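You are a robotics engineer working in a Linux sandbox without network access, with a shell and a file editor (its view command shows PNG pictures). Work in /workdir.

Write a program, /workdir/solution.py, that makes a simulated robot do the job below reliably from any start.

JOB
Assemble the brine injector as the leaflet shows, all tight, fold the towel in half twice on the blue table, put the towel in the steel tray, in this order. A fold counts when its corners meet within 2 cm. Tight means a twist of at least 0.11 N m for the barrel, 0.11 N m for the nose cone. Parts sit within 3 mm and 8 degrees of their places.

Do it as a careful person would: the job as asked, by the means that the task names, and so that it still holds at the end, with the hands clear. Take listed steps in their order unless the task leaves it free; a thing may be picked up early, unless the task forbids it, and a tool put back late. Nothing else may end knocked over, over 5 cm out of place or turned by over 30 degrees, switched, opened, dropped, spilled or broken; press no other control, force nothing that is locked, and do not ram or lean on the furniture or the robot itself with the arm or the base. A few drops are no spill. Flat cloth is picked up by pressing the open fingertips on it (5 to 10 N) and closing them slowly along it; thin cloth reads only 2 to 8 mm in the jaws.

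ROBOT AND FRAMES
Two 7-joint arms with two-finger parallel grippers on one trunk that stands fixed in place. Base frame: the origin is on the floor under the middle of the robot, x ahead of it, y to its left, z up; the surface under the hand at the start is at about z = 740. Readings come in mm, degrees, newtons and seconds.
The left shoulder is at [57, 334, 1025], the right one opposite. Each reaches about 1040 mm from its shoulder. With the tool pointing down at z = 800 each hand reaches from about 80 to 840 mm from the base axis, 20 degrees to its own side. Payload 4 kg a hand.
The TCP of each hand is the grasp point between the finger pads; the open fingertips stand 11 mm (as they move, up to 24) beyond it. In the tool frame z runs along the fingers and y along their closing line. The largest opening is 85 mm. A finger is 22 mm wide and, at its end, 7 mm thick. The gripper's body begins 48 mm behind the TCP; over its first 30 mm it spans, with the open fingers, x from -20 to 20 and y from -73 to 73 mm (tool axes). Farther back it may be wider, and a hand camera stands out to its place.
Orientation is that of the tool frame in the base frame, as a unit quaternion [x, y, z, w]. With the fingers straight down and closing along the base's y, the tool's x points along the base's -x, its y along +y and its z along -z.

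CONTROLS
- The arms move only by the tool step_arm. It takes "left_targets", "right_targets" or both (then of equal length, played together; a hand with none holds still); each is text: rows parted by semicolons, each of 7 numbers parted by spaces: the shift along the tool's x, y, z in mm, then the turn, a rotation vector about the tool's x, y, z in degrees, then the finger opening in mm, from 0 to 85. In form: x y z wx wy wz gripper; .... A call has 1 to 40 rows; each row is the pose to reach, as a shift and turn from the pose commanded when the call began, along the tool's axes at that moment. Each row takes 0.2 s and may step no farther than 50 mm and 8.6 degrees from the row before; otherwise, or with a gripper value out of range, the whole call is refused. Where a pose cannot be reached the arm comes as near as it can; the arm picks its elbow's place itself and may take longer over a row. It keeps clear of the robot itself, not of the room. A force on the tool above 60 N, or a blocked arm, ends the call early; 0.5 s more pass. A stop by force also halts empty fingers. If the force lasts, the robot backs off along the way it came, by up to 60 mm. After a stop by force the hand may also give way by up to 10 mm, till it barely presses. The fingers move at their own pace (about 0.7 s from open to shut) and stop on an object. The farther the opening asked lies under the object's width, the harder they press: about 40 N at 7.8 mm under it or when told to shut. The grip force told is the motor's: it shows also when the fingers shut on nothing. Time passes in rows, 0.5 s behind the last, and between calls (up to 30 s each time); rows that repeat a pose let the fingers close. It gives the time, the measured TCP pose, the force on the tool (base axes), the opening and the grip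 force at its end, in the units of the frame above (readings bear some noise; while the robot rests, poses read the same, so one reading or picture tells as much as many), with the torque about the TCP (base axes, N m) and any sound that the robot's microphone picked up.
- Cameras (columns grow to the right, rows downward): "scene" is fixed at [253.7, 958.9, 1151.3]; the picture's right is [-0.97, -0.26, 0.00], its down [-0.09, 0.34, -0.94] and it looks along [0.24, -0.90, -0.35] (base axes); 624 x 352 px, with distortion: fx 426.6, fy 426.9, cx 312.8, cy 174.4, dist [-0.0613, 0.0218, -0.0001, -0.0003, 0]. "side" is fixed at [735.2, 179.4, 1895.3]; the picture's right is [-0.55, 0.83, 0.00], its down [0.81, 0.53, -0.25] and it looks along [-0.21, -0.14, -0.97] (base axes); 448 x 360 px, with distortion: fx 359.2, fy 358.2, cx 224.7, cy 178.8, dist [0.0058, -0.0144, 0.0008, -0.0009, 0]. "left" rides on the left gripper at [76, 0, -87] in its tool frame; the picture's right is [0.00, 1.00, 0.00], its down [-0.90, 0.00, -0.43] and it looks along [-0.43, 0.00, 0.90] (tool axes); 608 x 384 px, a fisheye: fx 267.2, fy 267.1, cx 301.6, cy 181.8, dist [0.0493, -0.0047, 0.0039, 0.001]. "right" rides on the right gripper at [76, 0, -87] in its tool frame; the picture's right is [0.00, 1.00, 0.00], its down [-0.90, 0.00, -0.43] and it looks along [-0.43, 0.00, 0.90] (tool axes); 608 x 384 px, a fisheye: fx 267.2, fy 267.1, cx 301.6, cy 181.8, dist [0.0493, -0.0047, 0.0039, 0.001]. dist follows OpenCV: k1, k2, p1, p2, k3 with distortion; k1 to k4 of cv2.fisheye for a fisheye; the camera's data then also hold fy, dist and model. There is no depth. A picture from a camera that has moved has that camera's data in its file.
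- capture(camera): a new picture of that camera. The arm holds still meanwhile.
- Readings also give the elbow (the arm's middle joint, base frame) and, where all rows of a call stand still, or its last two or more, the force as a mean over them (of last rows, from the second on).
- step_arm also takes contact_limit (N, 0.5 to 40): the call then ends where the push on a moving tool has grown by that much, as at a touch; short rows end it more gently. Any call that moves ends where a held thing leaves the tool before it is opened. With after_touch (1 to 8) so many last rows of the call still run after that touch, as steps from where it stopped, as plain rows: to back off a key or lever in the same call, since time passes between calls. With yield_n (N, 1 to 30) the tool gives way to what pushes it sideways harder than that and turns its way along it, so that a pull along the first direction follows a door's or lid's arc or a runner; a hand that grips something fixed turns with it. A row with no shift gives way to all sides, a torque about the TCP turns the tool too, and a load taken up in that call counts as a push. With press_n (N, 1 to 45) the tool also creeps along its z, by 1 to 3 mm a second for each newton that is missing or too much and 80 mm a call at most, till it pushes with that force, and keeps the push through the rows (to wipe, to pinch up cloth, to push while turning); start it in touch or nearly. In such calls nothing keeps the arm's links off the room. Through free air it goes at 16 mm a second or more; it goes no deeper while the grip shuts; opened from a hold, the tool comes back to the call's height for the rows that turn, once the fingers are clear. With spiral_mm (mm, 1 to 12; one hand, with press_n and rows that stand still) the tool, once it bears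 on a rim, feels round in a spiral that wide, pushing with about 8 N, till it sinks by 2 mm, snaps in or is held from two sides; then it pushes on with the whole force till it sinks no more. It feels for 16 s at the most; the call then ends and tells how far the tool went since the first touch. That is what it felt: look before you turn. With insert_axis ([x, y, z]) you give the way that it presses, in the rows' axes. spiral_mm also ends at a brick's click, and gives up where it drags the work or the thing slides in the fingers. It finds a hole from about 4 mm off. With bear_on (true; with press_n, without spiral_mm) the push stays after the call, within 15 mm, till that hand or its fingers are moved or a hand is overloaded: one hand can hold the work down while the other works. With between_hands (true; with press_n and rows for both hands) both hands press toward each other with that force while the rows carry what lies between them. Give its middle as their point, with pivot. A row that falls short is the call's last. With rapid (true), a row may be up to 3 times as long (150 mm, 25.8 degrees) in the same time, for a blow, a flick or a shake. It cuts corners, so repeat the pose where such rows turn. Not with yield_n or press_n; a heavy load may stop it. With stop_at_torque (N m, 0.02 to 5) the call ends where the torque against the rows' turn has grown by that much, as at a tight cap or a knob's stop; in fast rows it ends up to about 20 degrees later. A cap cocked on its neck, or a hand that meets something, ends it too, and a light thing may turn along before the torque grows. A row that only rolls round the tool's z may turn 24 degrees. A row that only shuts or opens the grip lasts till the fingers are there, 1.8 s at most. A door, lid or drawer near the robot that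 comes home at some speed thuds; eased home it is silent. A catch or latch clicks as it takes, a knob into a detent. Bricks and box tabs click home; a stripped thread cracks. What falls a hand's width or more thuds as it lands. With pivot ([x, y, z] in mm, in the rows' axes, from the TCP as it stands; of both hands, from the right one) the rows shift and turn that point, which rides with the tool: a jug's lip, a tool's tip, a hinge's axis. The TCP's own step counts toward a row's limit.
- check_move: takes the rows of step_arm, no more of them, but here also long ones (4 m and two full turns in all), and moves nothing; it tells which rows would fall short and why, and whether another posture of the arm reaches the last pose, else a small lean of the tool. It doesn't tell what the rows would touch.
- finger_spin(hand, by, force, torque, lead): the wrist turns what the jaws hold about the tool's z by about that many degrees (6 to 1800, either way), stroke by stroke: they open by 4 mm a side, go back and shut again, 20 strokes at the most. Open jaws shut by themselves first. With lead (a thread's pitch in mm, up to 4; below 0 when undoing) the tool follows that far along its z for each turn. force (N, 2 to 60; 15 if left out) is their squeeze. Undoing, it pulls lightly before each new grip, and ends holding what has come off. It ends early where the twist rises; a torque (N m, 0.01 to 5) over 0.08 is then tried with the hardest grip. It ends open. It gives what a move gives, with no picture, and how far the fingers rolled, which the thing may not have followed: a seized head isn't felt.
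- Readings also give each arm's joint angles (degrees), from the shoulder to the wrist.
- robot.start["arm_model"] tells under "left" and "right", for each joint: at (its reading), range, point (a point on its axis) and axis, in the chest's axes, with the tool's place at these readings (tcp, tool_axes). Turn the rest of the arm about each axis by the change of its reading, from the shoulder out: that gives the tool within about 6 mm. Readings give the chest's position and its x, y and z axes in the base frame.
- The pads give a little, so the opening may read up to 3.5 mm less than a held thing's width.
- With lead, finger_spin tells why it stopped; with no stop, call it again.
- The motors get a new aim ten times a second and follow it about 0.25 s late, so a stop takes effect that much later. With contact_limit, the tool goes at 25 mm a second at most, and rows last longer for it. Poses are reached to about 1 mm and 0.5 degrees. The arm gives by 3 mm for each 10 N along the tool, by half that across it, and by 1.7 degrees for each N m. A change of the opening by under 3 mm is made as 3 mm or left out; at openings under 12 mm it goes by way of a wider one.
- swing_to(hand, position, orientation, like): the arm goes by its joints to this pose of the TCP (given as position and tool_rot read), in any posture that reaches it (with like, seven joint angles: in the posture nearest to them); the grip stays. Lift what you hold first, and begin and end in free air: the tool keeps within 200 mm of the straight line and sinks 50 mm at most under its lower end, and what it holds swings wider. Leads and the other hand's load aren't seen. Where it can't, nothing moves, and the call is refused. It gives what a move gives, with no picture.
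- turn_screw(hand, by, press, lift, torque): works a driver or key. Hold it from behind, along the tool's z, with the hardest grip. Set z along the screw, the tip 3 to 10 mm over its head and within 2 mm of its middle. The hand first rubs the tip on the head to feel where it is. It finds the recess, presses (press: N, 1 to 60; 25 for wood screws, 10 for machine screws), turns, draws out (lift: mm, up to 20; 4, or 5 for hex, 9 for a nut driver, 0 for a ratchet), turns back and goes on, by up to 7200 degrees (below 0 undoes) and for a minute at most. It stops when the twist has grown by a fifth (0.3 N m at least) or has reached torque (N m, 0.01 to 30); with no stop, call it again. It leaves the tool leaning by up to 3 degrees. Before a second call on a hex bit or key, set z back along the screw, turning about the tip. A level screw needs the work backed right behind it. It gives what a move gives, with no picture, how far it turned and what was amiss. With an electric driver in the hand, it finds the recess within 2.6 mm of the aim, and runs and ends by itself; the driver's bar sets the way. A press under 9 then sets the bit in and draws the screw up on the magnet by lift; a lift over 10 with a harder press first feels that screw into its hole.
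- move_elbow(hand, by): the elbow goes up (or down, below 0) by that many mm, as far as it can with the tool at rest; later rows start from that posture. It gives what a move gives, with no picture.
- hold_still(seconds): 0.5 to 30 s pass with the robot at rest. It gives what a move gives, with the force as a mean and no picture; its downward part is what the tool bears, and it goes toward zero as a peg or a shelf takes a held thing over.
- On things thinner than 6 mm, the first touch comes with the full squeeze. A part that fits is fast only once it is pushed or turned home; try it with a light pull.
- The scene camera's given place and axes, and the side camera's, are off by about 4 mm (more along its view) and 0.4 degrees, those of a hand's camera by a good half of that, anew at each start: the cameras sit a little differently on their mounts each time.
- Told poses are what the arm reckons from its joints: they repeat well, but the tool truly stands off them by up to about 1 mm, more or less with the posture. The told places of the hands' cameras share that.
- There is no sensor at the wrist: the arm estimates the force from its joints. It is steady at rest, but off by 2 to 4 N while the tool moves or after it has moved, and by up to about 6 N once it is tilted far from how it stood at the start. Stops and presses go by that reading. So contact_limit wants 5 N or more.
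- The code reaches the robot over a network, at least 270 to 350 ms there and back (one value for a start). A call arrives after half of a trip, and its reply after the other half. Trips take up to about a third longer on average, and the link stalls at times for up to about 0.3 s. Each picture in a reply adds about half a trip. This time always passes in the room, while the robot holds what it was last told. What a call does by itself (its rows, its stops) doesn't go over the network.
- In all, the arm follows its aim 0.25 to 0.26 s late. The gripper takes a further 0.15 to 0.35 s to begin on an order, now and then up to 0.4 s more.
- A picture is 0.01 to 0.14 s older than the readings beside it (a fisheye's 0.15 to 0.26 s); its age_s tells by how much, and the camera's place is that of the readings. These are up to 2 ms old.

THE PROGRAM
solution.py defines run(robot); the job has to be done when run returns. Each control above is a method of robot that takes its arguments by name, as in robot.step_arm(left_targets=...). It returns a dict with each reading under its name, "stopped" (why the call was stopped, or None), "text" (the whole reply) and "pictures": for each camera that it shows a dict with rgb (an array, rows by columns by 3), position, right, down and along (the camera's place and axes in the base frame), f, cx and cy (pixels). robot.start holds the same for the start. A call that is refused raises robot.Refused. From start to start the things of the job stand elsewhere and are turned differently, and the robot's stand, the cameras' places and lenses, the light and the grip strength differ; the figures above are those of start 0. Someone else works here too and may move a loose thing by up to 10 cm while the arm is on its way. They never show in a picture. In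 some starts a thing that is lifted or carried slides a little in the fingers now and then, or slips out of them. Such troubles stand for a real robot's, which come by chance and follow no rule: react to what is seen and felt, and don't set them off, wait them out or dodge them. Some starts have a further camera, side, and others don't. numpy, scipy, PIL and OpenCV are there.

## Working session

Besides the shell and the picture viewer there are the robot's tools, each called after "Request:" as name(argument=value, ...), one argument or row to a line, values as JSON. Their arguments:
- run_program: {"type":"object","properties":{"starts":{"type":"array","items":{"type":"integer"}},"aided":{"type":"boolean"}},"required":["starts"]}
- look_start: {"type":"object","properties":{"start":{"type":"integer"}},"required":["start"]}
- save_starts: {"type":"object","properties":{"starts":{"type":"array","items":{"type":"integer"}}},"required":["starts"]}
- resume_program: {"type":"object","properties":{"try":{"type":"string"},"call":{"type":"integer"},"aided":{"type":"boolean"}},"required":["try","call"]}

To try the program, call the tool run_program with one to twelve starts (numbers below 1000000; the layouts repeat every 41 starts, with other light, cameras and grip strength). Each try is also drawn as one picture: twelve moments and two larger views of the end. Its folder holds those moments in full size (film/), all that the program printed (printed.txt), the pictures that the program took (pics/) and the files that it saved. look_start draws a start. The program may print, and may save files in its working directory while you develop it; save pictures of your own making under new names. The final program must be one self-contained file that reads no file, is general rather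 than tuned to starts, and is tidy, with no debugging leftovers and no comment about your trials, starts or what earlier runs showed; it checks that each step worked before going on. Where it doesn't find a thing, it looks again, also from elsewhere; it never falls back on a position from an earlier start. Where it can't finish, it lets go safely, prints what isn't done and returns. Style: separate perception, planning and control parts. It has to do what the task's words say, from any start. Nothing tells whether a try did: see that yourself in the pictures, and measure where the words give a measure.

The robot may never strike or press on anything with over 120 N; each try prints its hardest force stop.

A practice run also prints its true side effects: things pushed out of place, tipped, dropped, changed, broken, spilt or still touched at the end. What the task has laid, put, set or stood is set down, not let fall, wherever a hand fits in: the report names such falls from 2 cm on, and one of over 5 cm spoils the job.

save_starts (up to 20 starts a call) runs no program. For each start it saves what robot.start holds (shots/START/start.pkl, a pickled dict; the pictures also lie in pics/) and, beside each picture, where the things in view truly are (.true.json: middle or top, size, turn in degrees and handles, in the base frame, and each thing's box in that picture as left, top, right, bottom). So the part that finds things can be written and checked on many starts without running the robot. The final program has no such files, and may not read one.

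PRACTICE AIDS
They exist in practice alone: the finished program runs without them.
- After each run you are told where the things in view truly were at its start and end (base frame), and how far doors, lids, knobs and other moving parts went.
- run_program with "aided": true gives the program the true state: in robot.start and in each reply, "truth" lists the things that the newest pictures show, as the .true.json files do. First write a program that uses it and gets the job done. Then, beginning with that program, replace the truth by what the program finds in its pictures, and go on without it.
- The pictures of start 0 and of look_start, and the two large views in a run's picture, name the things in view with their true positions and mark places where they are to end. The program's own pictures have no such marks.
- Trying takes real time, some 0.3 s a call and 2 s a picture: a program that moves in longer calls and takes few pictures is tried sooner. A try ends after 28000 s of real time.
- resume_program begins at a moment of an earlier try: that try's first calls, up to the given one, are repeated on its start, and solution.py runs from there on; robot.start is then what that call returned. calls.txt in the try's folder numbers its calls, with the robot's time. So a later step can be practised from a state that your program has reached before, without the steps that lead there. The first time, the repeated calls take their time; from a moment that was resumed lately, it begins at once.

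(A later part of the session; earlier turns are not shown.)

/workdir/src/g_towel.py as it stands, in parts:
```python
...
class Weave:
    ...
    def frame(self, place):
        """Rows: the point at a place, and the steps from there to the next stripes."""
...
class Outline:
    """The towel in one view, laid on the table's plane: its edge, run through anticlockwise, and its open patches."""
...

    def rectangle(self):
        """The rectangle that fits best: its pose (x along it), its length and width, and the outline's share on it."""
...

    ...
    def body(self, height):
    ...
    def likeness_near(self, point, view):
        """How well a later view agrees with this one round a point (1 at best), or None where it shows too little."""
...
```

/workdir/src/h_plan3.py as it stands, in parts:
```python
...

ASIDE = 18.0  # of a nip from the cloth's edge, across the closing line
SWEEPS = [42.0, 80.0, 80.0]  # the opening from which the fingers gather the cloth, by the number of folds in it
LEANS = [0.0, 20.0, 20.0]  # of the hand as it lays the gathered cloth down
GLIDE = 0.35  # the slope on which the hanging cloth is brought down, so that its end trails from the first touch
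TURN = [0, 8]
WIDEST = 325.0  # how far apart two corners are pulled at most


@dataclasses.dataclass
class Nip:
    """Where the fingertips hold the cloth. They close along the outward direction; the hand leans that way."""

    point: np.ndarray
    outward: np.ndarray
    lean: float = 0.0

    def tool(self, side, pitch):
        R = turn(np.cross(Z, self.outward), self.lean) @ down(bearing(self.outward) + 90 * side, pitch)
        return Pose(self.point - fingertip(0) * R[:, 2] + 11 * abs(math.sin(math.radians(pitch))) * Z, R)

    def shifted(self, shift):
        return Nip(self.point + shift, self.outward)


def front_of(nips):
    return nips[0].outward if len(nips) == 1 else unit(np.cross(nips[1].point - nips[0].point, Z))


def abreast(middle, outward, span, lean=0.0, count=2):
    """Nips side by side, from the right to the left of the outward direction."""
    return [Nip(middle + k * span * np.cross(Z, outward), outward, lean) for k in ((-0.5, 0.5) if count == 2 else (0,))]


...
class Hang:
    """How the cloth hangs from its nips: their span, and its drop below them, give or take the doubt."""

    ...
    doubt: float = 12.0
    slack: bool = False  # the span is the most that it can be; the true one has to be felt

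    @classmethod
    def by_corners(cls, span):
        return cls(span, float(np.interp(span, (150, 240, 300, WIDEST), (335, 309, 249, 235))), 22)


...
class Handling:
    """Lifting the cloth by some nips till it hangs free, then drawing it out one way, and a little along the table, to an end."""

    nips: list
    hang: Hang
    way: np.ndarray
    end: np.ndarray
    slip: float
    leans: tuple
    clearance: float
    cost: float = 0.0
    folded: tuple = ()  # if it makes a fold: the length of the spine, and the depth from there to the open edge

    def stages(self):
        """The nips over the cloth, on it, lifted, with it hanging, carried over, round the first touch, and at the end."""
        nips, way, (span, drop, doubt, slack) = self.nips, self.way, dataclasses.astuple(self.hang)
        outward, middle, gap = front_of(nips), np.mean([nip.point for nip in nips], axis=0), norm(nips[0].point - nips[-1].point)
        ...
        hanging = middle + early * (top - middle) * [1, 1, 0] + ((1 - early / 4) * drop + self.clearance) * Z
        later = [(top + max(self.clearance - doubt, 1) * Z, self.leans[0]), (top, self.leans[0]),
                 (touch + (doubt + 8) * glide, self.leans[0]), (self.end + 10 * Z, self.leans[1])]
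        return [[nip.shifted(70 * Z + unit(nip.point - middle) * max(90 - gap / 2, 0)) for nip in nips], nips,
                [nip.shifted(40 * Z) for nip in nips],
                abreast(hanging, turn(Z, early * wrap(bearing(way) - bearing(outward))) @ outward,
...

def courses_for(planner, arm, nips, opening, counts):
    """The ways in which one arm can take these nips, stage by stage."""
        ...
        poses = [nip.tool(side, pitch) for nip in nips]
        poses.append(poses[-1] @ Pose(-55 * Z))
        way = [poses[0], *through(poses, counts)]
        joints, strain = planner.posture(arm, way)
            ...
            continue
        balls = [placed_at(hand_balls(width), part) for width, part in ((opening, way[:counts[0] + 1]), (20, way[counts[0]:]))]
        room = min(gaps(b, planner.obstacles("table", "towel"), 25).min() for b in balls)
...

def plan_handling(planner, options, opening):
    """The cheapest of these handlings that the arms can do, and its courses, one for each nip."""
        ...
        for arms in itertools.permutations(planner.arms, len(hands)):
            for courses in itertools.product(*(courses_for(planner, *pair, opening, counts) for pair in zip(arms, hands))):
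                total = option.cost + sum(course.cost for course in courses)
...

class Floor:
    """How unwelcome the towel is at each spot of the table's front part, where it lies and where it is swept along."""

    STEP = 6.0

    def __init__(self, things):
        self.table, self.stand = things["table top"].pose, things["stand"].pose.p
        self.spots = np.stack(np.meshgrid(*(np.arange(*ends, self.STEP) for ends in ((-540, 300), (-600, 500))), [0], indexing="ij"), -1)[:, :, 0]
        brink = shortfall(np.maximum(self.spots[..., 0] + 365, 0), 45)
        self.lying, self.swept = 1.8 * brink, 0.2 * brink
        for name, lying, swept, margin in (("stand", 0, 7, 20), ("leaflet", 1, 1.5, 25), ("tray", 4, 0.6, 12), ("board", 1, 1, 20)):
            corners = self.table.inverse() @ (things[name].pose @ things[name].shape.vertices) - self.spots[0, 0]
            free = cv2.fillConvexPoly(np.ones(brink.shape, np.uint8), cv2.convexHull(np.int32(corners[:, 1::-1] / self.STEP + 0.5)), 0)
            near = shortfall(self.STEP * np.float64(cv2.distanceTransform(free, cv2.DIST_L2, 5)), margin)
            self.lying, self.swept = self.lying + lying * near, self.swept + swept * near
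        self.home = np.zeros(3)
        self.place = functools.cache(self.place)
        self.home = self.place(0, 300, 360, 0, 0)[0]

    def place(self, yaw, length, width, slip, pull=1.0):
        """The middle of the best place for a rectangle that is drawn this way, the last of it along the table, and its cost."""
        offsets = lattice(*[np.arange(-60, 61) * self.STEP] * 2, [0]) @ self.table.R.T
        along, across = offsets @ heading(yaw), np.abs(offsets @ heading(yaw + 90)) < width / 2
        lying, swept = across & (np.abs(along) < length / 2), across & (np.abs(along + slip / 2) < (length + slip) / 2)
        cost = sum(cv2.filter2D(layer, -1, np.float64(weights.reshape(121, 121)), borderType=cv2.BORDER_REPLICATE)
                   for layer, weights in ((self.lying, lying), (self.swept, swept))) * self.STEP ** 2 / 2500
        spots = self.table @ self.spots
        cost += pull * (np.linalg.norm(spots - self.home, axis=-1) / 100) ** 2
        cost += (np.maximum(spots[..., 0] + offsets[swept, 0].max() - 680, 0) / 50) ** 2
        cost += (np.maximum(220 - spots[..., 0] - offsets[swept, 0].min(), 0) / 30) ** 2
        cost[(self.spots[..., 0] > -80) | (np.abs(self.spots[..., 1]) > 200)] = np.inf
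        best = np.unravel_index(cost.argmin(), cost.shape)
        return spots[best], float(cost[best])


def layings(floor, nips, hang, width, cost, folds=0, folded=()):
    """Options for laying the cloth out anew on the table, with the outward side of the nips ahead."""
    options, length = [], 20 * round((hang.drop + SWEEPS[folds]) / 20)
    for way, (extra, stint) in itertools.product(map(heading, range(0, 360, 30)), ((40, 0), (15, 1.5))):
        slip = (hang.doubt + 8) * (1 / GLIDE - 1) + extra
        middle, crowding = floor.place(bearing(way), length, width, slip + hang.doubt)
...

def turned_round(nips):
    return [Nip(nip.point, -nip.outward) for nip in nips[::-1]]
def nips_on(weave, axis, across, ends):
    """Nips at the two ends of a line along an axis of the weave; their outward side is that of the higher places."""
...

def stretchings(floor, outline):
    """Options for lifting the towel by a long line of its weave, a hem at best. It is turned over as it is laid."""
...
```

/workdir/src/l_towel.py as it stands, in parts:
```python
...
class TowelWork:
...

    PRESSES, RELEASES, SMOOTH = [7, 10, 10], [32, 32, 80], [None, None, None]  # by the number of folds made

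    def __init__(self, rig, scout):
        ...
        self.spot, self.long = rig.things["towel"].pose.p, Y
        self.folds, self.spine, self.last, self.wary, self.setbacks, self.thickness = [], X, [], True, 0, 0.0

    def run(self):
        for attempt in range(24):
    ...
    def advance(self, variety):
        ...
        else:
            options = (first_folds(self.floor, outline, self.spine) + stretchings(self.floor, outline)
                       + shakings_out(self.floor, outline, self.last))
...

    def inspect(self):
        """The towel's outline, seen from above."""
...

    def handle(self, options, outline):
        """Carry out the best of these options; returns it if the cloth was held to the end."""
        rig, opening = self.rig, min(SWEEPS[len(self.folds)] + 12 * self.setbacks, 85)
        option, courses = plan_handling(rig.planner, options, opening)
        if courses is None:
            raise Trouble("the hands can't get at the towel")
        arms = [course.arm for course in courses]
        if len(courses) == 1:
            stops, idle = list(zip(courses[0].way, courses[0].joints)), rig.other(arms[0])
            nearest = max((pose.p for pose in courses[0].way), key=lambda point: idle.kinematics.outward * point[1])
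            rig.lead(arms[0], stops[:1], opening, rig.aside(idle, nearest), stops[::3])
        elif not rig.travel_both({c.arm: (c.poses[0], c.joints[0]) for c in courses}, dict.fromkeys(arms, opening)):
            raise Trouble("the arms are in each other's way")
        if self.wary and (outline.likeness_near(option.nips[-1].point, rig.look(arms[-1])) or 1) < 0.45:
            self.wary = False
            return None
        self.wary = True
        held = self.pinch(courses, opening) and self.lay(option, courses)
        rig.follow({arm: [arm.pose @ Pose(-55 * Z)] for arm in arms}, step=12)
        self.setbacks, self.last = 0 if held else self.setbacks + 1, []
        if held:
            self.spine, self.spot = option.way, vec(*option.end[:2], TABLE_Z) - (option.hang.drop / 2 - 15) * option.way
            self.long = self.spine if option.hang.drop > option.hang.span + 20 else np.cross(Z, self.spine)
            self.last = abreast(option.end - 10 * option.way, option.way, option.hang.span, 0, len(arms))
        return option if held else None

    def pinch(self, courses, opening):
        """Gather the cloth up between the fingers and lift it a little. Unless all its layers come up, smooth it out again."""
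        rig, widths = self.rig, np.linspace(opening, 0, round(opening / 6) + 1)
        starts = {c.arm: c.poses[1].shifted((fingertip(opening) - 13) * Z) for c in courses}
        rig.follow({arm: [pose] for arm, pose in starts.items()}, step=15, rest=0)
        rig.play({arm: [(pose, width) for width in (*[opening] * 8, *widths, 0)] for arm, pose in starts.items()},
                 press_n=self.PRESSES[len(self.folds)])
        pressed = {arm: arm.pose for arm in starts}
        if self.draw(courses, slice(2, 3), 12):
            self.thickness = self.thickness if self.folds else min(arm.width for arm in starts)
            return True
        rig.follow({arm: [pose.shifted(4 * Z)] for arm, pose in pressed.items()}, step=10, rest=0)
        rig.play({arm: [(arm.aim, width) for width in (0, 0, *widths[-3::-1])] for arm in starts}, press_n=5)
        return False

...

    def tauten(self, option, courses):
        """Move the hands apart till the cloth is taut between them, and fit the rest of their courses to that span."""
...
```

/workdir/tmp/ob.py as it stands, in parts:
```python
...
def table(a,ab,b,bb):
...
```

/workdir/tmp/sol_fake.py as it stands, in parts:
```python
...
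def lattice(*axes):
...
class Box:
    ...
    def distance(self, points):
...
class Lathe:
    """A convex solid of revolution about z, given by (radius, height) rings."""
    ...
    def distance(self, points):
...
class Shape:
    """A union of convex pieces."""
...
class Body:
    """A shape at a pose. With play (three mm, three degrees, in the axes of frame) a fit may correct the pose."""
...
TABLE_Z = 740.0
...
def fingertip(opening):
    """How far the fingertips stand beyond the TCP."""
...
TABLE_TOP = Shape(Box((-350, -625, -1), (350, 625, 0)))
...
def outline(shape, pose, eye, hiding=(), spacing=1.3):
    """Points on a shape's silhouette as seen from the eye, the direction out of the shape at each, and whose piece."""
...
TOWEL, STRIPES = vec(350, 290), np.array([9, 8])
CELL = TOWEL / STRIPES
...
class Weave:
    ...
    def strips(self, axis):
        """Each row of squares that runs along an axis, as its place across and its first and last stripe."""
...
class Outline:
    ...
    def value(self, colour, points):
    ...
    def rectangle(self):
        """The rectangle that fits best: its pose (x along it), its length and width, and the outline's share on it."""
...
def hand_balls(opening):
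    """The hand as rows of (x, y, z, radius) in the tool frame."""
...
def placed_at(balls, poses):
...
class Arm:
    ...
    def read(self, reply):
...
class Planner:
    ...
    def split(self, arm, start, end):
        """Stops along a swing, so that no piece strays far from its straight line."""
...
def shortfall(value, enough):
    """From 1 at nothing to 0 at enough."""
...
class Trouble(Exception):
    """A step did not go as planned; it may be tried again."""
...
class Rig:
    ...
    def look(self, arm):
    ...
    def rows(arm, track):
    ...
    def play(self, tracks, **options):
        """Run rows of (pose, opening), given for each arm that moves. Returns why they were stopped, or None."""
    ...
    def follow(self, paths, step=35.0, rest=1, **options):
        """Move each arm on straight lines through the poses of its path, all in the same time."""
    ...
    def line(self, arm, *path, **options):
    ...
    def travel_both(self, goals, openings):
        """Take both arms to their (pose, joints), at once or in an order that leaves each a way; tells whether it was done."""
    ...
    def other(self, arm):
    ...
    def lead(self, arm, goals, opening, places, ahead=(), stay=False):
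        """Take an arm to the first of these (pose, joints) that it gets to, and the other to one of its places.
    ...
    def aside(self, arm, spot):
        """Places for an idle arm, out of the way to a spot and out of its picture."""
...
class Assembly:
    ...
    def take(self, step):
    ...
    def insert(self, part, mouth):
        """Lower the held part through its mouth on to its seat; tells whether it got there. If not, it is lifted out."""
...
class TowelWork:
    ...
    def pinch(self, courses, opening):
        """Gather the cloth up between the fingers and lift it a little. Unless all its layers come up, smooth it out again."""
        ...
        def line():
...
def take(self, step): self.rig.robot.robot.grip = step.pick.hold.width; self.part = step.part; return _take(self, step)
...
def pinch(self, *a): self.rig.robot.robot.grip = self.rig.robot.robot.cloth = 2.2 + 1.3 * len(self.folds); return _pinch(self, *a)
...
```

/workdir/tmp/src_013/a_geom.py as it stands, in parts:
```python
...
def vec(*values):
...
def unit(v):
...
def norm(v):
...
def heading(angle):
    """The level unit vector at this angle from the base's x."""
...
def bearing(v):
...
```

```bash
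cd /workdir && cp -r src tmp/src_014 && cat src/a_geom.py | sed -n 1,101p | grep -n "def shortfall" -A4; cat tools/sub.py; python - <<'EOF'
import re
p='/workdir/src/h_plan3.py'; s=open(p).read()
def sub(a,b):
    global s
    assert s.count(a)==1,(s.count(a),a); s=s.replace(a,b)
sub(s[s.index('ASIDE = 18.0'):s.index('@dataclasses.dataclass\nclass Nip')],'''ASIDE = 18.0  # of a nip from the cloth's edge, across the closing line
GLIDE = 0.28  # the slope on which the hanging cloth is brought down, so that its end trails from the first touch
WIDEST = 325.0  # how far apart two corners are pulled at most
OVERLAP = 4.5  # the first fold is made this far behind the middle, as its upper half creeps back when it is laid


@dataclasses.dataclass
class Pinch:
    """How the fingertips gather the cloth, and how they let it go."""

    sweep: float  # the opening from which they close
    press: float
    creep: float = 0.0  # how far the hand goes outward meanwhile; at half the sweep, one finger stands still
    smooths: bool = False  # they open bearing on the cloth, the inner one standing still, and so undo the pinch
    lean: float = 0.0  # of the hand at the end

    @property
    def taken_up(self):
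        """How much cloth on each side of the middle gets between the fingers."""
        return self.sweep / 2 - 5

    @property
    def ahead(self):
        """How far the cloth will lie ahead of where it is let go."""
        return self.sweep + 8 if self.smooths else self.sweep / 2


SPREAD, CARRY = Pinch(42, 7, smooths=True), Pinch(80, 10, -40, smooths=True)
FOLDS = [Pinch(50, 7), Pinch(80, 10, 24, lean=20)]


''')
sub('''    nips: list
    hang: Hang
    way: np.ndarray
    end: np.ndarray
    slip: float
    leans: tuple
    clearance: float
''','''    nips: list
    pinch: Pinch
    hang: Hang
    way: np.ndarray
    end: np.ndarray
    slip: float
    lean: float
    clearance: float
''')
sub('''        later = [(top + max(self.clearance - doubt, 1) * Z, self.leans[0]), (top, self.leans[0]),
                 (touch + (doubt + 8) * glide, self.leans[0]), (self.end + 10 * Z, self.leans[1])]''','''        later = [(top + max(self.clearance - doubt, 1) * Z, self.lean), (top, self.lean),
                 (touch + (doubt + 8) * glide, self.lean), (self.end + 10 * Z, self.pinch.lean)]''')
sub("[nip.shifted(40 * Z) for nip in nips],","[nip.shifted(40 * Z + self.pinch.creep * nip.outward) for nip in nips],")
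sub("def courses_for(planner, arm, nips, opening, counts):","def courses_for(planner, arm, nips, pinch, counts):")
sub('''        poses.append(poses[-1] @ Pose(-55 * Z))
''','''        poses.append(poses[-1].shifted(pinch.smooths * pinch.sweep / 2 * nips[-1].outward) @ Pose(-55 * Z))
''')
sub('''        balls = [placed_at(hand_balls(width), part) for width, part in ((opening, way[:counts[0] + 1]), (20, way[counts[0]:]))]''',
'''        parts = (pinch.sweep, way[:counts[0] + 1]), (20, way[counts[0]:]), (max(pinch.smooths * pinch.sweep, 32), way[-1:])
        balls = [placed_at(hand_balls(width), part) for width, part in parts]''')
sub("def plan_handling(planner, options, opening):","def plan_handling(planner, options):")
sub("courses_for(planner, *pair, opening, counts)","courses_for(planner, *pair, option.pinch, counts)")
sub(s[s.index('class Floor:'):s.index('def turned_round')],'''class Floor:
    """How unwelcome the towel is at each spot of the table's front part: lying there, swept along, or with the hands at it."""

    STEP = 6.0
    WEIGHTS = {"stand": (0, 7, 0, 20), "leaflet": (1, 1.5, 16, 22), "tray": (4, 0.6, 2, 12), "board": (1, 1, 1, 20)}  # and a margin

    def __init__(self, things):
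        self.table, self.stand = things["table top"].pose, things["stand"].pose.p
        self.spots = np.stack(np.meshgrid(*(np.arange(*ends, self.STEP) for ends in ((-540, 300), (-600, 500))), [0], indexing="ij"), -1)[:, :, 0]
        self.brink = shortfall(np.maximum(self.inland(self.table @ self.spots) + 10, 0), 25)
        self.layers = np.multiply.outer((0, 0.2, 1), self.brink)
        for name, (*weights, margin) in self.WEIGHTS.items():
            corners = self.table.inverse() @ (things[name].pose @ things[name].shape.vertices) - self.spots[0, 0]
            free = cv2.fillConvexPoly(np.ones(self.brink.shape, np.uint8), cv2.convexHull(np.int32(corners[:, 1::-1] / self.STEP + 0.5)), 0)
            self.layers += np.multiply.outer(weights, shortfall(self.STEP * cv2.distanceTransform(free, cv2.DIST_L2, 5), margin))
        self.home = np.zeros(3)
        self.place = functools.cache(self.place)
        self.home = self.place(0, 300, 360, 0, 1, 0)[0]

    def inland(self, points):
        """How far behind the table's near edge some points are."""
        return (self.table.inverse() @ points)[..., 0] + TABLE_TOP.vertices[:, 0].max()

    def place(self, yaw, length, width, slip, care, pull=1.0):
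        """The middle of the best place for a rectangle that is drawn this way, the last of it along the table, and its cost."""
        offsets = lattice(*[np.arange(-60, 61) * self.STEP] * 2, [0]) @ self.table.R.T
        along, across = offsets @ heading(yaw), np.abs(offsets @ heading(yaw + 90)) < width / 2
        lying, swept, ahead = (across & (along < length / 2) & (along > length / 2 - depth) for depth in (length, length + slip, 40))
        layers = (self.layers[0] + care * self.brink, *self.layers[1:])
        cost = sum(cv2.filter2D(layer, -1, np.float64(weights.reshape(121, 121)), borderType=cv2.BORDER_REPLICATE)
                   for layer, weights in zip(layers, (lying, swept, ahead))) * self.STEP ** 2 / 2500
        spots = self.table @ self.spots
        cost += pull * (np.linalg.norm(spots - self.home, axis=-1) / 100) ** 2
        cost += (np.maximum(spots[..., 0] + offsets[swept, 0].max() - 700, 0) / 50) ** 2
        cost += (np.maximum(220 - spots[..., 0] - offsets[swept, 0].min(), 0) / 30) ** 2
        cost[(self.spots[..., 0] > -80) | (np.abs(self.spots[..., 1]) > 200)] = np.inf
        best = np.unravel_index(cost.argmin(), cost.shape)
        return spots[best], float(cost[best])


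def layings(floor, nips, pinch, hang, width, cost, folded=()):
    """Options for laying the cloth out anew on the table, with the outward side of the nips ahead."""
    options, length, neat = [], 10 * round((hang.drop + pinch.ahead) / 10), len(nips) > 1 and not hang.slack
    for way, (extra, stint) in itertools.product(map(heading, range(0, 360, 30)), ((35, 0), (10, 1.5))):
        slip = (hang.doubt + 8) * (1 / GLIDE - 1) + extra
        middle, crowding = floor.place(bearing(way), length, width, slip + hang.doubt, 6 if neat else 1)
        end = middle + way * (hang.drop - pinch.ahead) / 2
        for lean in (0, 30, 55)[:1 + (hang.drop > 200) + (hang.drop > 300)]:
            option = Handling(nips, pinch, hang, way, end, slip, lean, 20 if hang.drop > 380 else 35, 0, folded)
            track = np.array([[nip.point for nip in stage] for stage in option.stages()[1:]])
            nearness = shortfall(np.linalg.norm((np.linspace(track[:-1], track[1:], 5) - floor.stand)[..., :2], axis=-1).min() - 55, 55)
            overboard = shortfall(max(floor.inland(track[3:].mean(1)).min() + 20, 0), 110) * (2 if len(nips) > 1 else 40)
            askew = abs(way[0] * way[1]) * (8 if len(nips) > 1 and hang.drop > 200 else 2)
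            option.cost = cost + crowding + askew + (angle_between(front_of(nips), way) + lean) / 60 + 10 * nearness + overboard + stint
            options.append(option)
    return options


''')
sub(s[s.index('def stretchings'):],'''def held_before(nip, last):
    return any(norm((nip.point - other.point)[:2]) < 60 for other in last)


def stretchings(floor, outline, last):
    """Options for lifting the towel by a long line of its weave: at best a hem, and not the one that was held last."""
    lines = []
    for weave, axis, end in itertools.product(outline.weaves, (0, 1), (0, 1)):
        size = TOWEL if len(weave.cells) > 20 else np.roll(vec(*TOWEL[::-1]), axis)
        for across, first, final in weave.strips(axis):
            inside, missing = abs(across - end * weave.last[1 - axis]) - 0.5, STRIPES[axis] - 1 - (final - first)
            hem = min(weave.hems[1 - axis, end] * STRIPES[axis] / (final - first), 1) if inside < 1 else 0
            inset = (SPREAD.sweep / 2 + 7) / CELL[1 - axis]
            nips = nips_on(weave, axis, across + (2 * end - 1) * (1 - inset), (first + 0.08, final - 0.08))
            drop = math.hypot(size[1 - axis] - (inside + inset) * CELL.min() - SPREAD.taken_up, ASIDE + missing * CELL[axis])
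            hang = Hang(0.99 * (final - first - 0.16) * size[axis] / STRIPES[axis], min(drop, 400), 18)
            cost = 2 + 8 * missing + 12 * (1 - hem) + 3 * inside + 4 * sum(held_before(nip, last) for nip in nips)
            if final - first > 2 and inside < weave.last[1 - axis] / 2:
                lines.append((cost, nips if end else turned_round(nips), hang, TOWEL[axis] + 10))
    return [option for cost, nips, *rest in sorted(lines, key=lambda line: line[0])[:3]
            for option in layings(floor, nips, SPREAD, *rest, cost) + layings(floor, turned_round(nips), SPREAD, *rest, cost + 12)]


def shakings_out(floor, outline, last):
    """Options for lifting the towel by two of its corners, or else by one.

    A corner may also lie hidden where the towel was held last, and at the point farthest from there."""
    found = outline.corners()[:5]
    farthest = spatial.distance.cdist(outline.points, [nip.point for nip in last] or [corner[1] for corner in found[:1]] or [floor.home]).min(1).argmax()
    found.append((0.55, outline.points[farthest], unit(outline.points[(farthest + vec(-25, 25).astype(int)) % len(outline.points)].mean(0) - outline.points[farthest])))
    corners = [(trust, Nip(vec(*point[:2], TABLE_Z) + (SPREAD.sweep / 2 + 15) * inward, -inward)) for trust, point, inward in found]
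    options = [option for trust, nip in sorted(corners, key=lambda corner: -corner[0])[:3]
               for option in layings(floor, [nip], SPREAD, Hang(0, 403, 20), 250, 50 - 14 * trust + 6 * held_before(nip, last))]
    corners += [(0.65, nip) for nip in last if outline.value("cloth", nip.point[None, None]) > 0.5]
    pairs = []
    for (first_trust, first), (second_trust, second) in itertools.permutations(corners, 2):
        gap, front = norm(first.point - second.point), front_of([first, second])
        if 105 < gap < 430 and not (held_before(first, last) and held_before(second, last)):
            nips = [Nip(nip.point, nip.outward * (1 if nip.outward @ front > 0 else -1)) for nip in (first, second)]
            cost = 62 - 27 * (first_trust + second_trust) + np.clip(gap - 220, 0, 70) / 12 - 2 * (first.outward + second.outward) @ front
            pairs.append((cost, nips))
    slack = dataclasses.replace(Hang.by_corners(240), span=WIDEST, slack=True)
    return options + [option for cost, nips in sorted(pairs, key=lambda pair: pair[0])[:6]
                      for option in layings(floor, nips, SPREAD, slack, 360, cost)]


def halving(floor, nips, pinch, spine, depth, cost):
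    """Options for folding the cloth along the line through two nips, by lifting it there and laying it down doubled."""
    return layings(floor, nips, pinch, Hang(0.995 * (spine - 2 * ASIDE), depth - pinch.taken_up), spine + 20, cost, (spine, depth))


def first_folds(floor, outline):
    """Options for the first fold, if the towel lies open with all its corners out. Its middle is found by counting stripes."""
    options = []
    for weave, axis, side in itertools.product(outline.weaves[:1], (0, 1), (1, -1)):
        if (weave.last == STRIPES - 1).all():
            ends = ASIDE / CELL[axis] - 0.5, STRIPES[axis] - 0.5 - ASIDE / CELL[axis]
            nips = nips_on(weave, axis, weave.last[1 - axis] / 2 - side * OVERLAP / CELL[1 - axis], ends)
            cost = 5 * max(outline.corner_fault(weave) - 4, 0) + max(weave.last.prod() - len(weave.cells) - 2, 0) + (15, -15)[axis]
            options += halving(floor, nips if side > 0 else turned_round(nips), FOLDS[0], TOWEL[axis], TOWEL[1 - axis] / 2, cost)
    return options


def nips_by_spine(outline, spine, span=0.0):
    """Nips behind that edge of the folded towel which faces this way, and how the cloth would hang from them."""
    pose, *sizes, _ = outline.rectangle()
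    outward, size = max(((sign * pose.R[:, i], size) for i, size in enumerate(sizes) for sign in (1, -1)),
                        key=lambda side: side[0] @ spine)
    middle = pose.p + (size / 2 - CARRY.ahead + CARRY.sweep / 2) * outward
    return abreast(middle, outward, span, 0, 1 + (span > 0)), Hang(span, size - CARRY.ahead, 15)


def second_folds(floor, outline, spine, sizes):
    """Options for the second fold; the last resort is to lay the towel elsewhere by the spine of its first."""
    pose, (length, width) = outline.rectangle()[0], sizes
    nips, hang = nips_by_spine(outline, spine, length - 2 * ASIDE)
    return layings(floor, nips, CARRY, hang, length + 20, 25) + [option for side in (1, -1) for option in halving(
        floor, abreast(pose.p, side * pose.R[:, 0], width - 2 * ASIDE), FOLDS[1], width, length / 2, 0)]


def stowings(tray, outline, spine):
    """Options for drawing the folded towel into the tray by the spine of its last fold."""
    nips, hang = nips_by_spine(outline, spine)
    ways = [(sign * tray.pose.R[:, i], 3.0 * i) for i in (0, 1) for sign in (1, -1)]
    return [Handling(nips, CARRY, hang, way, tray.pose.p + (hang.drop - CARRY.ahead) / 2 * way + 4 * Z, 50, 0, 75,
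                     cost + angle_between(nips[0].outward, way) / 60) for way, cost in ways]
''')
open(p,'w').write(s)
EOF
grep -n "^TRAY\|^TABLE_TOP\|^LEAFLET" src/*.py; grep -n "def on_table" -A4 src/*.py; grep -n "def level_under" -A12 src/*.py
```

```text
def sub(p,a,b):
    p='/workdir/'+p; s=open(p).read(); assert s.count(a)==1,(p,a,s.count(a)); open(p,'w').write(s.replace(a,b))
src/c_things.py:32:TABLE_TOP = Shape(Box((-350, -625, -1), (350, 625, 0)))
src/c_things.py:40:TRAY = Shape(Box((-127, -107, 0), (127, 107, 4)), *(Box((123 * s, -107, 0), (127 * s, 107, 25)) for s in (-1, 1)),
src/c_things.py:42:LEAFLET_LEAN = turn(Y, -63)
src/c_things.py:43:LEAFLET = Shape(Box((0, -212, -4), (298, 212, 2)))
src/c_things.py:44:LEAFLET_FOOT = Shape(Box((0, -212, 0), (200, 212, 3)))
src/c_things.py:27:def on_table(x, y, yaw=0.0):
src/c_things.py-28-    return Pose(vec(x, y, TABLE_Z), turn(Z, yaw))
src/c_things.py-29-
src/c_things.py-30-
src/c_things.py-31-TABLE = Body(Shape(Box((-1500, -1500, -200), (1500, 1500, 0))), on_table(0, 0))
src/g_parts.py:108:def level_under(point, things):
src/g_parts.py-109-    """The height of what a thing at this point rests on."""
src/g_parts.py-110-    tops = [things[name].pose.p[2] + things[name].shape.pieces[0].high[2] for name in ("board", "stand", "tray") if name in things
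src/g_parts.py-111-            and things[name].shape.pieces[0].distance(things[name].pose.inverse() @ vec(*point[:2], TABLE_Z + 2)) < 0]
src/g_parts.py-112-    return max(tops, default=TABLE_Z)
src/g_parts.py-113-
src/g_parts.py-114-
src/g_parts.py-115-def resting(part, middle, R, level):
src/g_parts.py-116-    """The pose of a part turned as R, its middle over a point, its lowest point on a level."""
src/g_parts.py-117-    lowest = ((part.shape.vertices - part.shape.middle) @ R[2]).min()
src/g_parts.py-118-    return Pose(vec(*middle[:2], level - lowest) - R @ part.shape.middle, R)
src/g_parts.py-119-
src/g_parts.py-120-
```

```bash
cd /workdir && python - <<'EOF'
import sys; sys.path.insert(0,'tools')
from sub import sub
s=open('src/h_plan3.py').read()
a=s[s.index("    farthest = spatial.distance.cdist(outline.points, [nip.point"):s.index("    corners = [(trust, Nip(vec(*point[:2], TABLE_Z) + (SPREAD")]
sub('src/h_plan3.py',a,"    found.append((0.55, *outline.farthest_from([nip.point for nip in last] or [found[0][1] if found else floor.home])))\n")
sub('src/g_towel.py','''    def rectangle(self):''','''    def farthest_from(self, points):
        """The point of the edge that is farthest from all of these, and the inward direction there."""
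        i = spatial.distance.cdist(self.points, points).min(1).argmax()
        return self.points[i], unit(self.points.take((i - 25, i + 25), 0, mode="wrap").mean(0) - self.points[i])

    def corner_fault(self, weave):
        """How far, at worst, the edge is from where a weave of the whole towel has its corners."""
        corners = [weave.frame(place)[0] for place in lattice(*((-0.5, last + 0.5) for last in weave.last))]
        return spatial.distance.cdist(corners, self.points).min(1).max()

    def rectangle(self):''')
p='src/l_towel.py'; s=open(p).read()
sub(p,s[s.index('    PRESSES, RELEASES'):s.index('    def __init__')],'')
sub(p,'''        self.folds, self.spine, self.last, self.wary, self.setbacks, self.thickness = [], X, [], True, 0, 0.0
''','''        self.folds, self.spine, self.last, self.wary, self.setbacks, self.thickness = [], X, [], True, 0, 0.0
        self.habit = 0  # how many times in a row the towel was stretched, or, below 0, shaken out
''')
sub(p,s[s.index("            options = (first_folds(self.floor"):s.index("    def inspect")],'''            options = (first_folds(self.floor, outline) + stretchings(self.floor, outline, self.last, 5 * max(self.habit - 1, 0))
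                       + shakings_out(self.floor, outline, self.last, 4 * max(-self.habit - 2, 0)))
        for option in options:
            option.cost += variety * self.rig.chance.random()
        done = self.handle(options, outline)
        if done and done.folded:
            self.folds.append(done.folded)
        if done:
            self.habit = 0 if self.folds else max(self.habit, 0) + 1 if done.hang.neat else min(self.habit, 0) - 1
        return False

''')
s=open(p).read()
sub(p,s[s.index("    def handle("):s.index("    def tauten")],'''    def handle(self, options, outline):
        """Carry out the best of these options; returns it if the cloth was held to the end."""
        rig = self.rig
        option, courses = plan_handling(rig.planner, options)
        if courses is None:
            raise Trouble("the hands can't get at the towel")
        arms, opening = [course.arm for course in courses], option.pinch.sweep
        if len(courses) == 1:
            stops, idle = list(zip(courses[0].way, courses[0].joints)), rig.other(arms[0])
            nearest = max((pose.p for pose in courses[0].way), key=lambda point: idle.kinematics.outward * point[1])
            rig.lead(arms[0], stops[:1], opening, rig.aside(idle, nearest), stops[::3])
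        elif not rig.travel_both({c.arm: (c.poses[0], c.joints[0]) for c in courses}, dict.fromkeys(arms, opening)):
            raise Trouble("the arms are in each other's way")
        if self.wary and (outline.likeness_near(option.nips[-1].point, rig.look(arms[-1])) or 1) < 0.45:
            self.wary = False
            return None
        self.wary = True
        held = self.pinch(option, courses) and self.lay(option, courses)
        rig.follow({arm: [arm.pose @ Pose(-55 * Z)] for arm in arms}, step=12)
        self.setbacks = 0 if held else self.setbacks + 1
        if held:
            self.spine, self.spot = option.way, vec(*option.end[:2], TABLE_Z) - (option.hang.drop - option.pinch.ahead) / 2 * option.way
            self.long = self.spine if option.hang.drop > option.hang.span + 20 else np.cross(Z, self.spine)
            self.last = abreast(option.end + option.pinch.sweep / 2 * option.way, option.way, option.hang.span, 0, len(arms))
        return option if held else None

    def pinch(self, option, courses):
        """Gather the cloth up between the fingers and lift it a little. Unless all its layers come up, smooth it out again."""
        rig, pinch = self.rig, option.pinch
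        widths = np.linspace(pinch.sweep, 0, round(pinch.sweep / 6) + 1)
        creeps = {c.arm: np.outer(1 - widths / pinch.sweep, pinch.creep * nip.outward) for c, nip in zip(courses, option.nips)}
        rig.follow({c.arm: [c.poses[1].shifted((fingertip(pinch.sweep) - 13) * Z)] for c in courses}, step=15, rest=0)
        closing = {arm: [(arm.aim.shifted(shift), width) for shift, width in zip(shifts, widths)] for arm, shifts in creeps.items()}
        rig.play({arm: rows[:1] * 8 + rows + rows[-1:] for arm, rows in closing.items()}, press_n=pinch.press + 3 * min(self.setbacks, 2))
        pressed = {arm: arm.pose for arm in closing}
        if self.draw(courses, slice(2, 3), 12):
            self.thickness = self.thickness if self.folds else min(arm.width for arm in closing)
            return True
        rig.follow({arm: [pose.shifted(10 * Z)] for arm, pose in pressed.items()}, step=10, rest=0)
        self.smooth({arm: -shifts[-1] for arm, shifts in creeps.items()}, pinch.sweep)
        return False

    def smooth(self, shifts, sweep):
        """Set the fingertips down on the cloth and open them along it, while each hand makes its shift."""
        widths = [0] * 7 + list(np.linspace(0, sweep, round(sweep / 6) + 1))
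        self.rig.play({arm: [(arm.aim.shifted((fingertip(width) - fingertip(0) - 9) * Z + width / sweep * shift), width) for width in widths]
                       for arm, shift in shifts.items()}, press_n=5)

    def lay(self, option, courses):
        """Let the cloth hang, draw it out and open the fingers; tells whether they held it to the end."""
        rig, arms = self.rig, [course.arm for course in courses]
        held = not option.hang.slack or self.draw(courses, slice(3, 4), 25) and self.tauten(option, courses)
        held = held and self.draw(courses, slice(3, 5), 25) and self.draw(courses, slice(5, -1), 18)
        if not held:
            self.last = []
            rig.follow({arm: [arm.pose.shifted((TABLE_Z + 45 - arm.pose.p[2]) * Z)] for arm in arms}, step=20, contact_limit=8)
        if held and option.pinch.smooths:
            self.smooth(dict.fromkeys(arms, option.pinch.sweep / 2 * option.way), option.pinch.sweep)
        else:
            rig.play({arm: [(arm.aim, width) for width in (16, 32)] for arm in arms})
        return held

''')
p='src/h_plan3.py'
sub(p,'''    slack: bool = False  # the span is the most that it can be; the true one has to be felt
''','''    slack: bool = False  # the span is the most that it can be; the true one has to be felt
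    neat: bool = True  # it hangs by a line of its weave, and so will lie flat
''')
sub(p,"(335, 309, 249, 235))), 22)","(335, 309, 249, 235))), 22, neat=False)")
sub(p,"(span, drop, doubt, slack) = self.nips","(span, drop, doubt, slack, _) = self.nips")
sub(p,"    options, length, neat = [], 10 * round((hang.drop + pinch.ahead) / 10), len(nips) > 1 and not hang.slack","    options, length = [], 10 * round((hang.drop + pinch.ahead) / 10)")
sub(p,"6 if neat else 1)","6 if hang.neat else 1)")
sub(p,"Hang(0, 403, 20), 250, 50 - 14 * trust","Hang(0, 403, 20, neat=False), 250, toll + 50 - 14 * trust")
sub(p,"def stretchings(floor, outline, last):","def stretchings(floor, outline, last, toll):")
sub(p,"cost = 2 + 8 * missing","cost = toll + 2 + 8 * missing")
sub(p,"def shakings_out(floor, outline, last):","def shakings_out(floor, outline, last, toll):")
sub(p,"slack, 360, cost)]","slack, 360, toll + cost)]")
EOF
cat > tmp/op.py <<'EOF'
import sys; sys.path.insert(0,'tools')
from common import *
import re,ast
run,s=map(int,sys.argv[1].split(':'))
rig,_=start_views(s,run); floor=None
for f in files(run,s,'inspect0')[:int(os.environ.get('N',6))]:
    v=loadv(f)
    if 'towel' not in v.truth: continue
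    t=v.truth['towel']; rig.things.update({k:b for k,b in things_of(v).items() if k not in PART})
    rig.things['injector']=Body(Shape(Lathe((22,70),(22,240))),rig.things['stand'].pose)
    for a in rig.arms: a.read(v.state)
    floor=floor or Floor(rig.things); o=Outline(v,rig.things,vec(*t['centre'][:2],740)); rig.things['towel']=o.body(45)
    t0=time.time(); groups=first_folds(floor,o),stretchings(floor,o,[],0),shakings_out(floor,o,[],0); t1=time.time()
    opt,c=plan_handling(rig.planner,sum(groups,[])); C=np.array(t['own_corners'])
    def mn(g): return '%.0f'%min([x.cost for x in g],default=99)
    print(s,os.path.basename(f)[:4],'a%.2f'%(o.area/101500),'fold',mn(groups[0]),'hem',mn(groups[1]),'pair',mn([x for x in groups[2] if x.hang.slack]),'one',mn([x for x in groups[2] if not x.hang.slack]),'->',
      *(opt and ('%.0f'%opt.cost,'fold%d'%opt.folded[0] if opt.folded else 'pair' if opt.hang.slack else 'hem%d'%opt.hang.span if opt.hang.span else 'one','way %.0f lean %d'%(bearing(opt.way),opt.lean),*['%s%d'%('ABCD'[np.linalg.norm((C-n.point)[:,:2],axis=1).argmin()],np.linalg.norm((C-n.point)[:,:2],axis=1).min()) for n in opt.nips],[round(k.cost) for k in c],'tail %.0f'%floor.inland(opt.end-opt.hang.drop*opt.way)) or ['NONE']),'cpu %.1f %.1f'%(t1-t0,time.time()-t1),flush=True)
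EOF
time tools/par.sh tmp/op.py 14:2 14:4 14:5 14:7 14:8 14:11 14:12 14:16 14:19 14:22 2>&1 | sort -s -n -k1,1
```

```text
Traceback (most recent call last):
  File "/workdir/tmp/op.py", line 13, in <module>
    t0=time.time(); groups=first_folds(floor,o),stretchings(floor,o,[],0),shakings_out(floor,o,[],0); t1=time.time()
                                                                          ~~~~~~~~~~~~^^^^^^^^^^^^^^
  File "/workdir/src/h_plan3.py", line 258, in shakings_out
    found = outline.corners()[:5]
            ~~~~~~~~~~~~~~~^^
  File "/workdir/src/g_towel.py", line 137, in corners
    for i in np.flatnonzero(self.free)[::2]:
                            ^^^^^^^^^
AttributeError: 'Outline' object has no attribute 'free'
2 v003 a0.30 fold 99 hem 99 pair 29 one 47 -> 39 pair way 0 lean 30 B35 D36 [2, 1] tail -57 cpu 0.6 5.4
2 v005 a0.41 fold 99 hem 43 pair 36 one 47 -> 46 pair way 0 lean 30 B7 C36 [2, 0] tail -57 cpu 1.0 7.0
2 v006 a0.41 fold 99 hem 38 pair 37 one 47 -> 47 one way -90 lean 0 C37 [1] tail 104 cpu 0.7 6.4
2 v008 a0.77 fold 99 hem 8 pair 43 one 47 -> 21 hem245 way 90 lean 55 A19 D39 [1, 2] tail 158 cpu 0.5 2.8
4 v003 a0.26 fold 99 hem 99 pair 32 one 45 -> 39 pair way 90 lean 55 A43 D36 [5, 4] tail 164 cpu 0.6 3.9
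4 v005 a0.45 fold 99 hem 75 pair 46 one 49 -> 49 one way 90 lean 0 B34 [0] tail 122 cpu 0.5 1.0
4 v007 a0.54 fold 99 hem 99 pair 37 one 45 -> 38 pair way 90 lean 55 B3 A34 [7, 1] tail 164 cpu 0.2 2.4
4 v009 a0.90 fold 99 hem 8 pair 22 one 45 -> 9 hem245 way 90 lean 55 C36 B33 [4, 2] tail 164 cpu 0.7 1.0
5 v003 a0.32 fold 99 hem 99 pair 32 one 46 -> 41 pair way 0 lean 30 B22 D38 [4, 1] tail 33 cpu 0.6 4.7
5 v005 a0.56 fold 99 hem 56 pair 38 one 47 -> 46 pair way 0 lean 30 B39 D55 [2, 1] tail 33 cpu 0.5 4.2
5 v007 a0.46 fold 99 hem 40 pair 34 one 47 -> 40 pair way 0 lean 30 D8 C39 [6, 1] tail 33 cpu 0.5 5.6
5 v009 a0.44 fold 99 hem 29 pair 32 one 47 -> 33 hem186 way 0 lean 30 D42 C38 [5, 1] tail 21 cpu 0.8 3.8
5 v011 a0.79 fold 99 hem 14 pair 42 one 47 -> 29 hem263 way 90 lean 30 C81 D35 [2, 0] tail 195 cpu 0.7 4.9
5 v013 a0.62 fold 99 hem 31 pair 51 one 52 -> 31 hem186 way 90 lean 30 A81 B22 [3, 3] tail 195 cpu 0.9 1.3
7 v003 a0.33 fold 99 hem 99 pair 38 one 50 -> 41 pair way 0 lean 30 B31 D36 [0, 2] tail -9 cpu 0.6 2.9
7 v005 a0.65 fold 99 hem 14 pair 22 one 47 -> 15 hem263 way 90 lean 30 A38 B56 [3, 3] tail 188 cpu 0.9 0.8
7 v007 a0.93 fold 99 hem 8 pair 31 one 48 -> 21 hem301 way 0 lean 0 B47 A47 [1, 0] tail 40 cpu 0.5 3.8
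7 v014 a0.65 fold 99 hem 7 pair 36 one 48 -> 8 hem301 way 90 lean 30 A35 B36 [3, 2] tail 188 cpu 0.5 0.8
7 v016 a0.96 fold 99 hem 8 pair 30 one 48 -> 21 hem301 way 0 lean 0 B48 A47 [1, 0] tail 40 cpu 0.4 4.1
7 v023 a0.28 fold 99 hem 56 pair 46 one 54 -> 49 pair way 0 lean 30 C143 D108 [2, 1] tail -9 cpu 0.8 3.3
8 v003 a0.32 fold 99 hem 99 pair 24 one 45 -> 28 pair way 0 lean 30 B30 D38 [2, 1] tail 45 cpu 0.6 2.2
8 v005 a0.47 fold 99 hem 53 pair 31 one 45 -> 33 pair way 0 lean 0 D22 B32 [1, 1] tail 45 cpu 0.7 1.3
8 v007 a0.54 fold 99 hem 21 pair 22 one 45 -> 30 pair way 0 lean 30 A41 C39 [2, 0] tail 45 cpu 0.8 10.6
8 v009 a0.93 fold 99 hem 5 pair 19 one 45 -> 10 hem245 way 180 lean 55 A34 D34 [2, 1] tail 361 cpu 0.8 2.4
11 v003 a0.28 fold 99 hem 99 pair 29 one 46 -> 30 pair way 0 lean 30 B31 D36 [3, 1] tail 45 cpu 0.7 2.1
11 v005 a0.57 fold 99 hem 31 pair 25 one 46 -> 25 pair way 0 lean 0 D35 C36 [3, 1] tail 45 cpu 0.8 1.9
11 v007 a1.00 fold 10 hem 4 pair 21 one 46 -> 4 hem301 way 180 lean 30 B32 A39 [0, 1] tail 306 cpu 1.3 0.3
11 v011 a0.51 fold 99 hem 4 pair 34 one 46 -> 5 hem301 way 0 lean 0 D114 C116 [1, 1] tail 100 cpu 0.7 1.4
11 v013 a0.51 fold 99 hem 4 pair 34 one 47 -> 14 hem263 way 0 lean 30 D115 B132 [0, 2] tail 97 cpu 0.3 3.3
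11 v015 a0.51 fold 99 hem 4 pair 31 one 47 -> 5 hem301 way 0 lean 0 D115 C115 [1, 1] tail 100 cpu 0.4 1.4
12 v003 a0.27 fold 99 hem 99 pair 23 one 41 -> 36 pair way 0 lean 30 B22 D37 [4, 1] tail 81 cpu 0.7 8.1
12 v005 a0.50 fold 99 hem 39 pair 41 one 45 -> 45 one way 90 lean 0 D21 [1] tail 165 cpu 1.3 3.5
12 v007 a0.42 fold 99 hem 40 pair 26 one 43 -> 38 pair way 0 lean 30 C91 B34 [2, 1] tail 81 cpu 0.3 10.8
12 v009 a0.74 fold 99 hem 4 pair 15 one 41 -> 17 hem245 way -150 lean 30 A39 D36 [0, 2] tail 379 cpu 1.0 6.9
12 v011 a0.93 fold 115 hem 5 pair 30 one 42 -> 9 hem301 way -90 lean 0 C38 D37 [1, 2] tail 223 cpu 1.0 2.5
12 v018 a0.23 fold 99 hem 99 pair 31 one 44 -> 44 one way 90 lean 0 B26 [1] tail 165 cpu 0.2 9.3
16 v003 a0.36 fold 99 hem 99 pair 24 one 46 -> 25 pair way 90 lean 55 B38 D37 [4, 4] tail 170 cpu 0.7 2.5
16 v005 a0.48 fold 99 hem 34 pair 33 one 46 -> 34 pair way 90 lean 55 D50 C40 [6, 3] tail 170 cpu 1.2 2.7
16 v007 a0.48 fold 99 hem 17 pair 35 one 47 -> 28 hem209 way 90 lean 30 B31 C39 [3, 4] tail 164 cpu 0.8 3.3
16 v009 a0.81 fold 99 hem 16 pair 40 one 46 -> 17 hem263 way 0 lean 0 B39 A61 [0, 2] tail 25 cpu 0.8 1.7
16 v011 a1.00 fold -15 hem 7 pair 25 one 46 -> -15 fold290 way 90 lean 0 B171 C175 [2, 0] tail 170 cpu 0.9 0.2
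16 v013 a0.99 fold -15 hem 9 pair 21 one 45 -> -15 fold290 way 90 lean 0 B174 C173 [2, 0] tail 170 cpu 0.4 0.2
19 v003 a0.28 fold 99 hem 99 pair 39 one 46 -> 46 one way 90 lean 0 D36 [3] tail 104 cpu 0.7 6.0
19 v005 a0.45 fold 99 hem 35 pair 42 one 46 -> 41 hem186 way 90 lean 55 D87 C38 [6, 2] tail 194 cpu 1.1 3.8
19 v007 a0.54 fold 99 hem 27 pair 59 one 53 -> 30 hem224 way 0 lean 0 D38 C67 [2, 2] tail 7 cpu 0.9 2.1
19 v009 a0.55 fold 99 hem 41 pair 59 one 53 -> 41 hem154 way 0 lean 0 D65 C69 [5, 2] tail 14 cpu 0.6 1.7
19 v011 a0.43 fold 99 hem 99 pair 48 one 48 -> 48 one way 90 lean 30 A36 [1] tail 104 cpu 0.2 1.0
22 v003 a0.31 fold 99 hem 99 pair 22 one 43 -> 27 pair way 0 lean 0 B37 D37 [1, 1] tail -15 cpu 0.6 3.7
22 v005 a0.46 fold 99 hem 31 pair 27 one 43 -> 35 pair way 0 lean 30 C38 D30 [1, 3] tail -15 cpu 1.0 8.7
22 v007 a0.84 fold 99 hem 5 pair 21 one 43 -> 18 hem245 way 90 lean 55 A36 D35 [1, 2] tail 164 cpu 1.0 3.7
real	1m58.730s
user	3m36.106s
sys	0m2.439s
```

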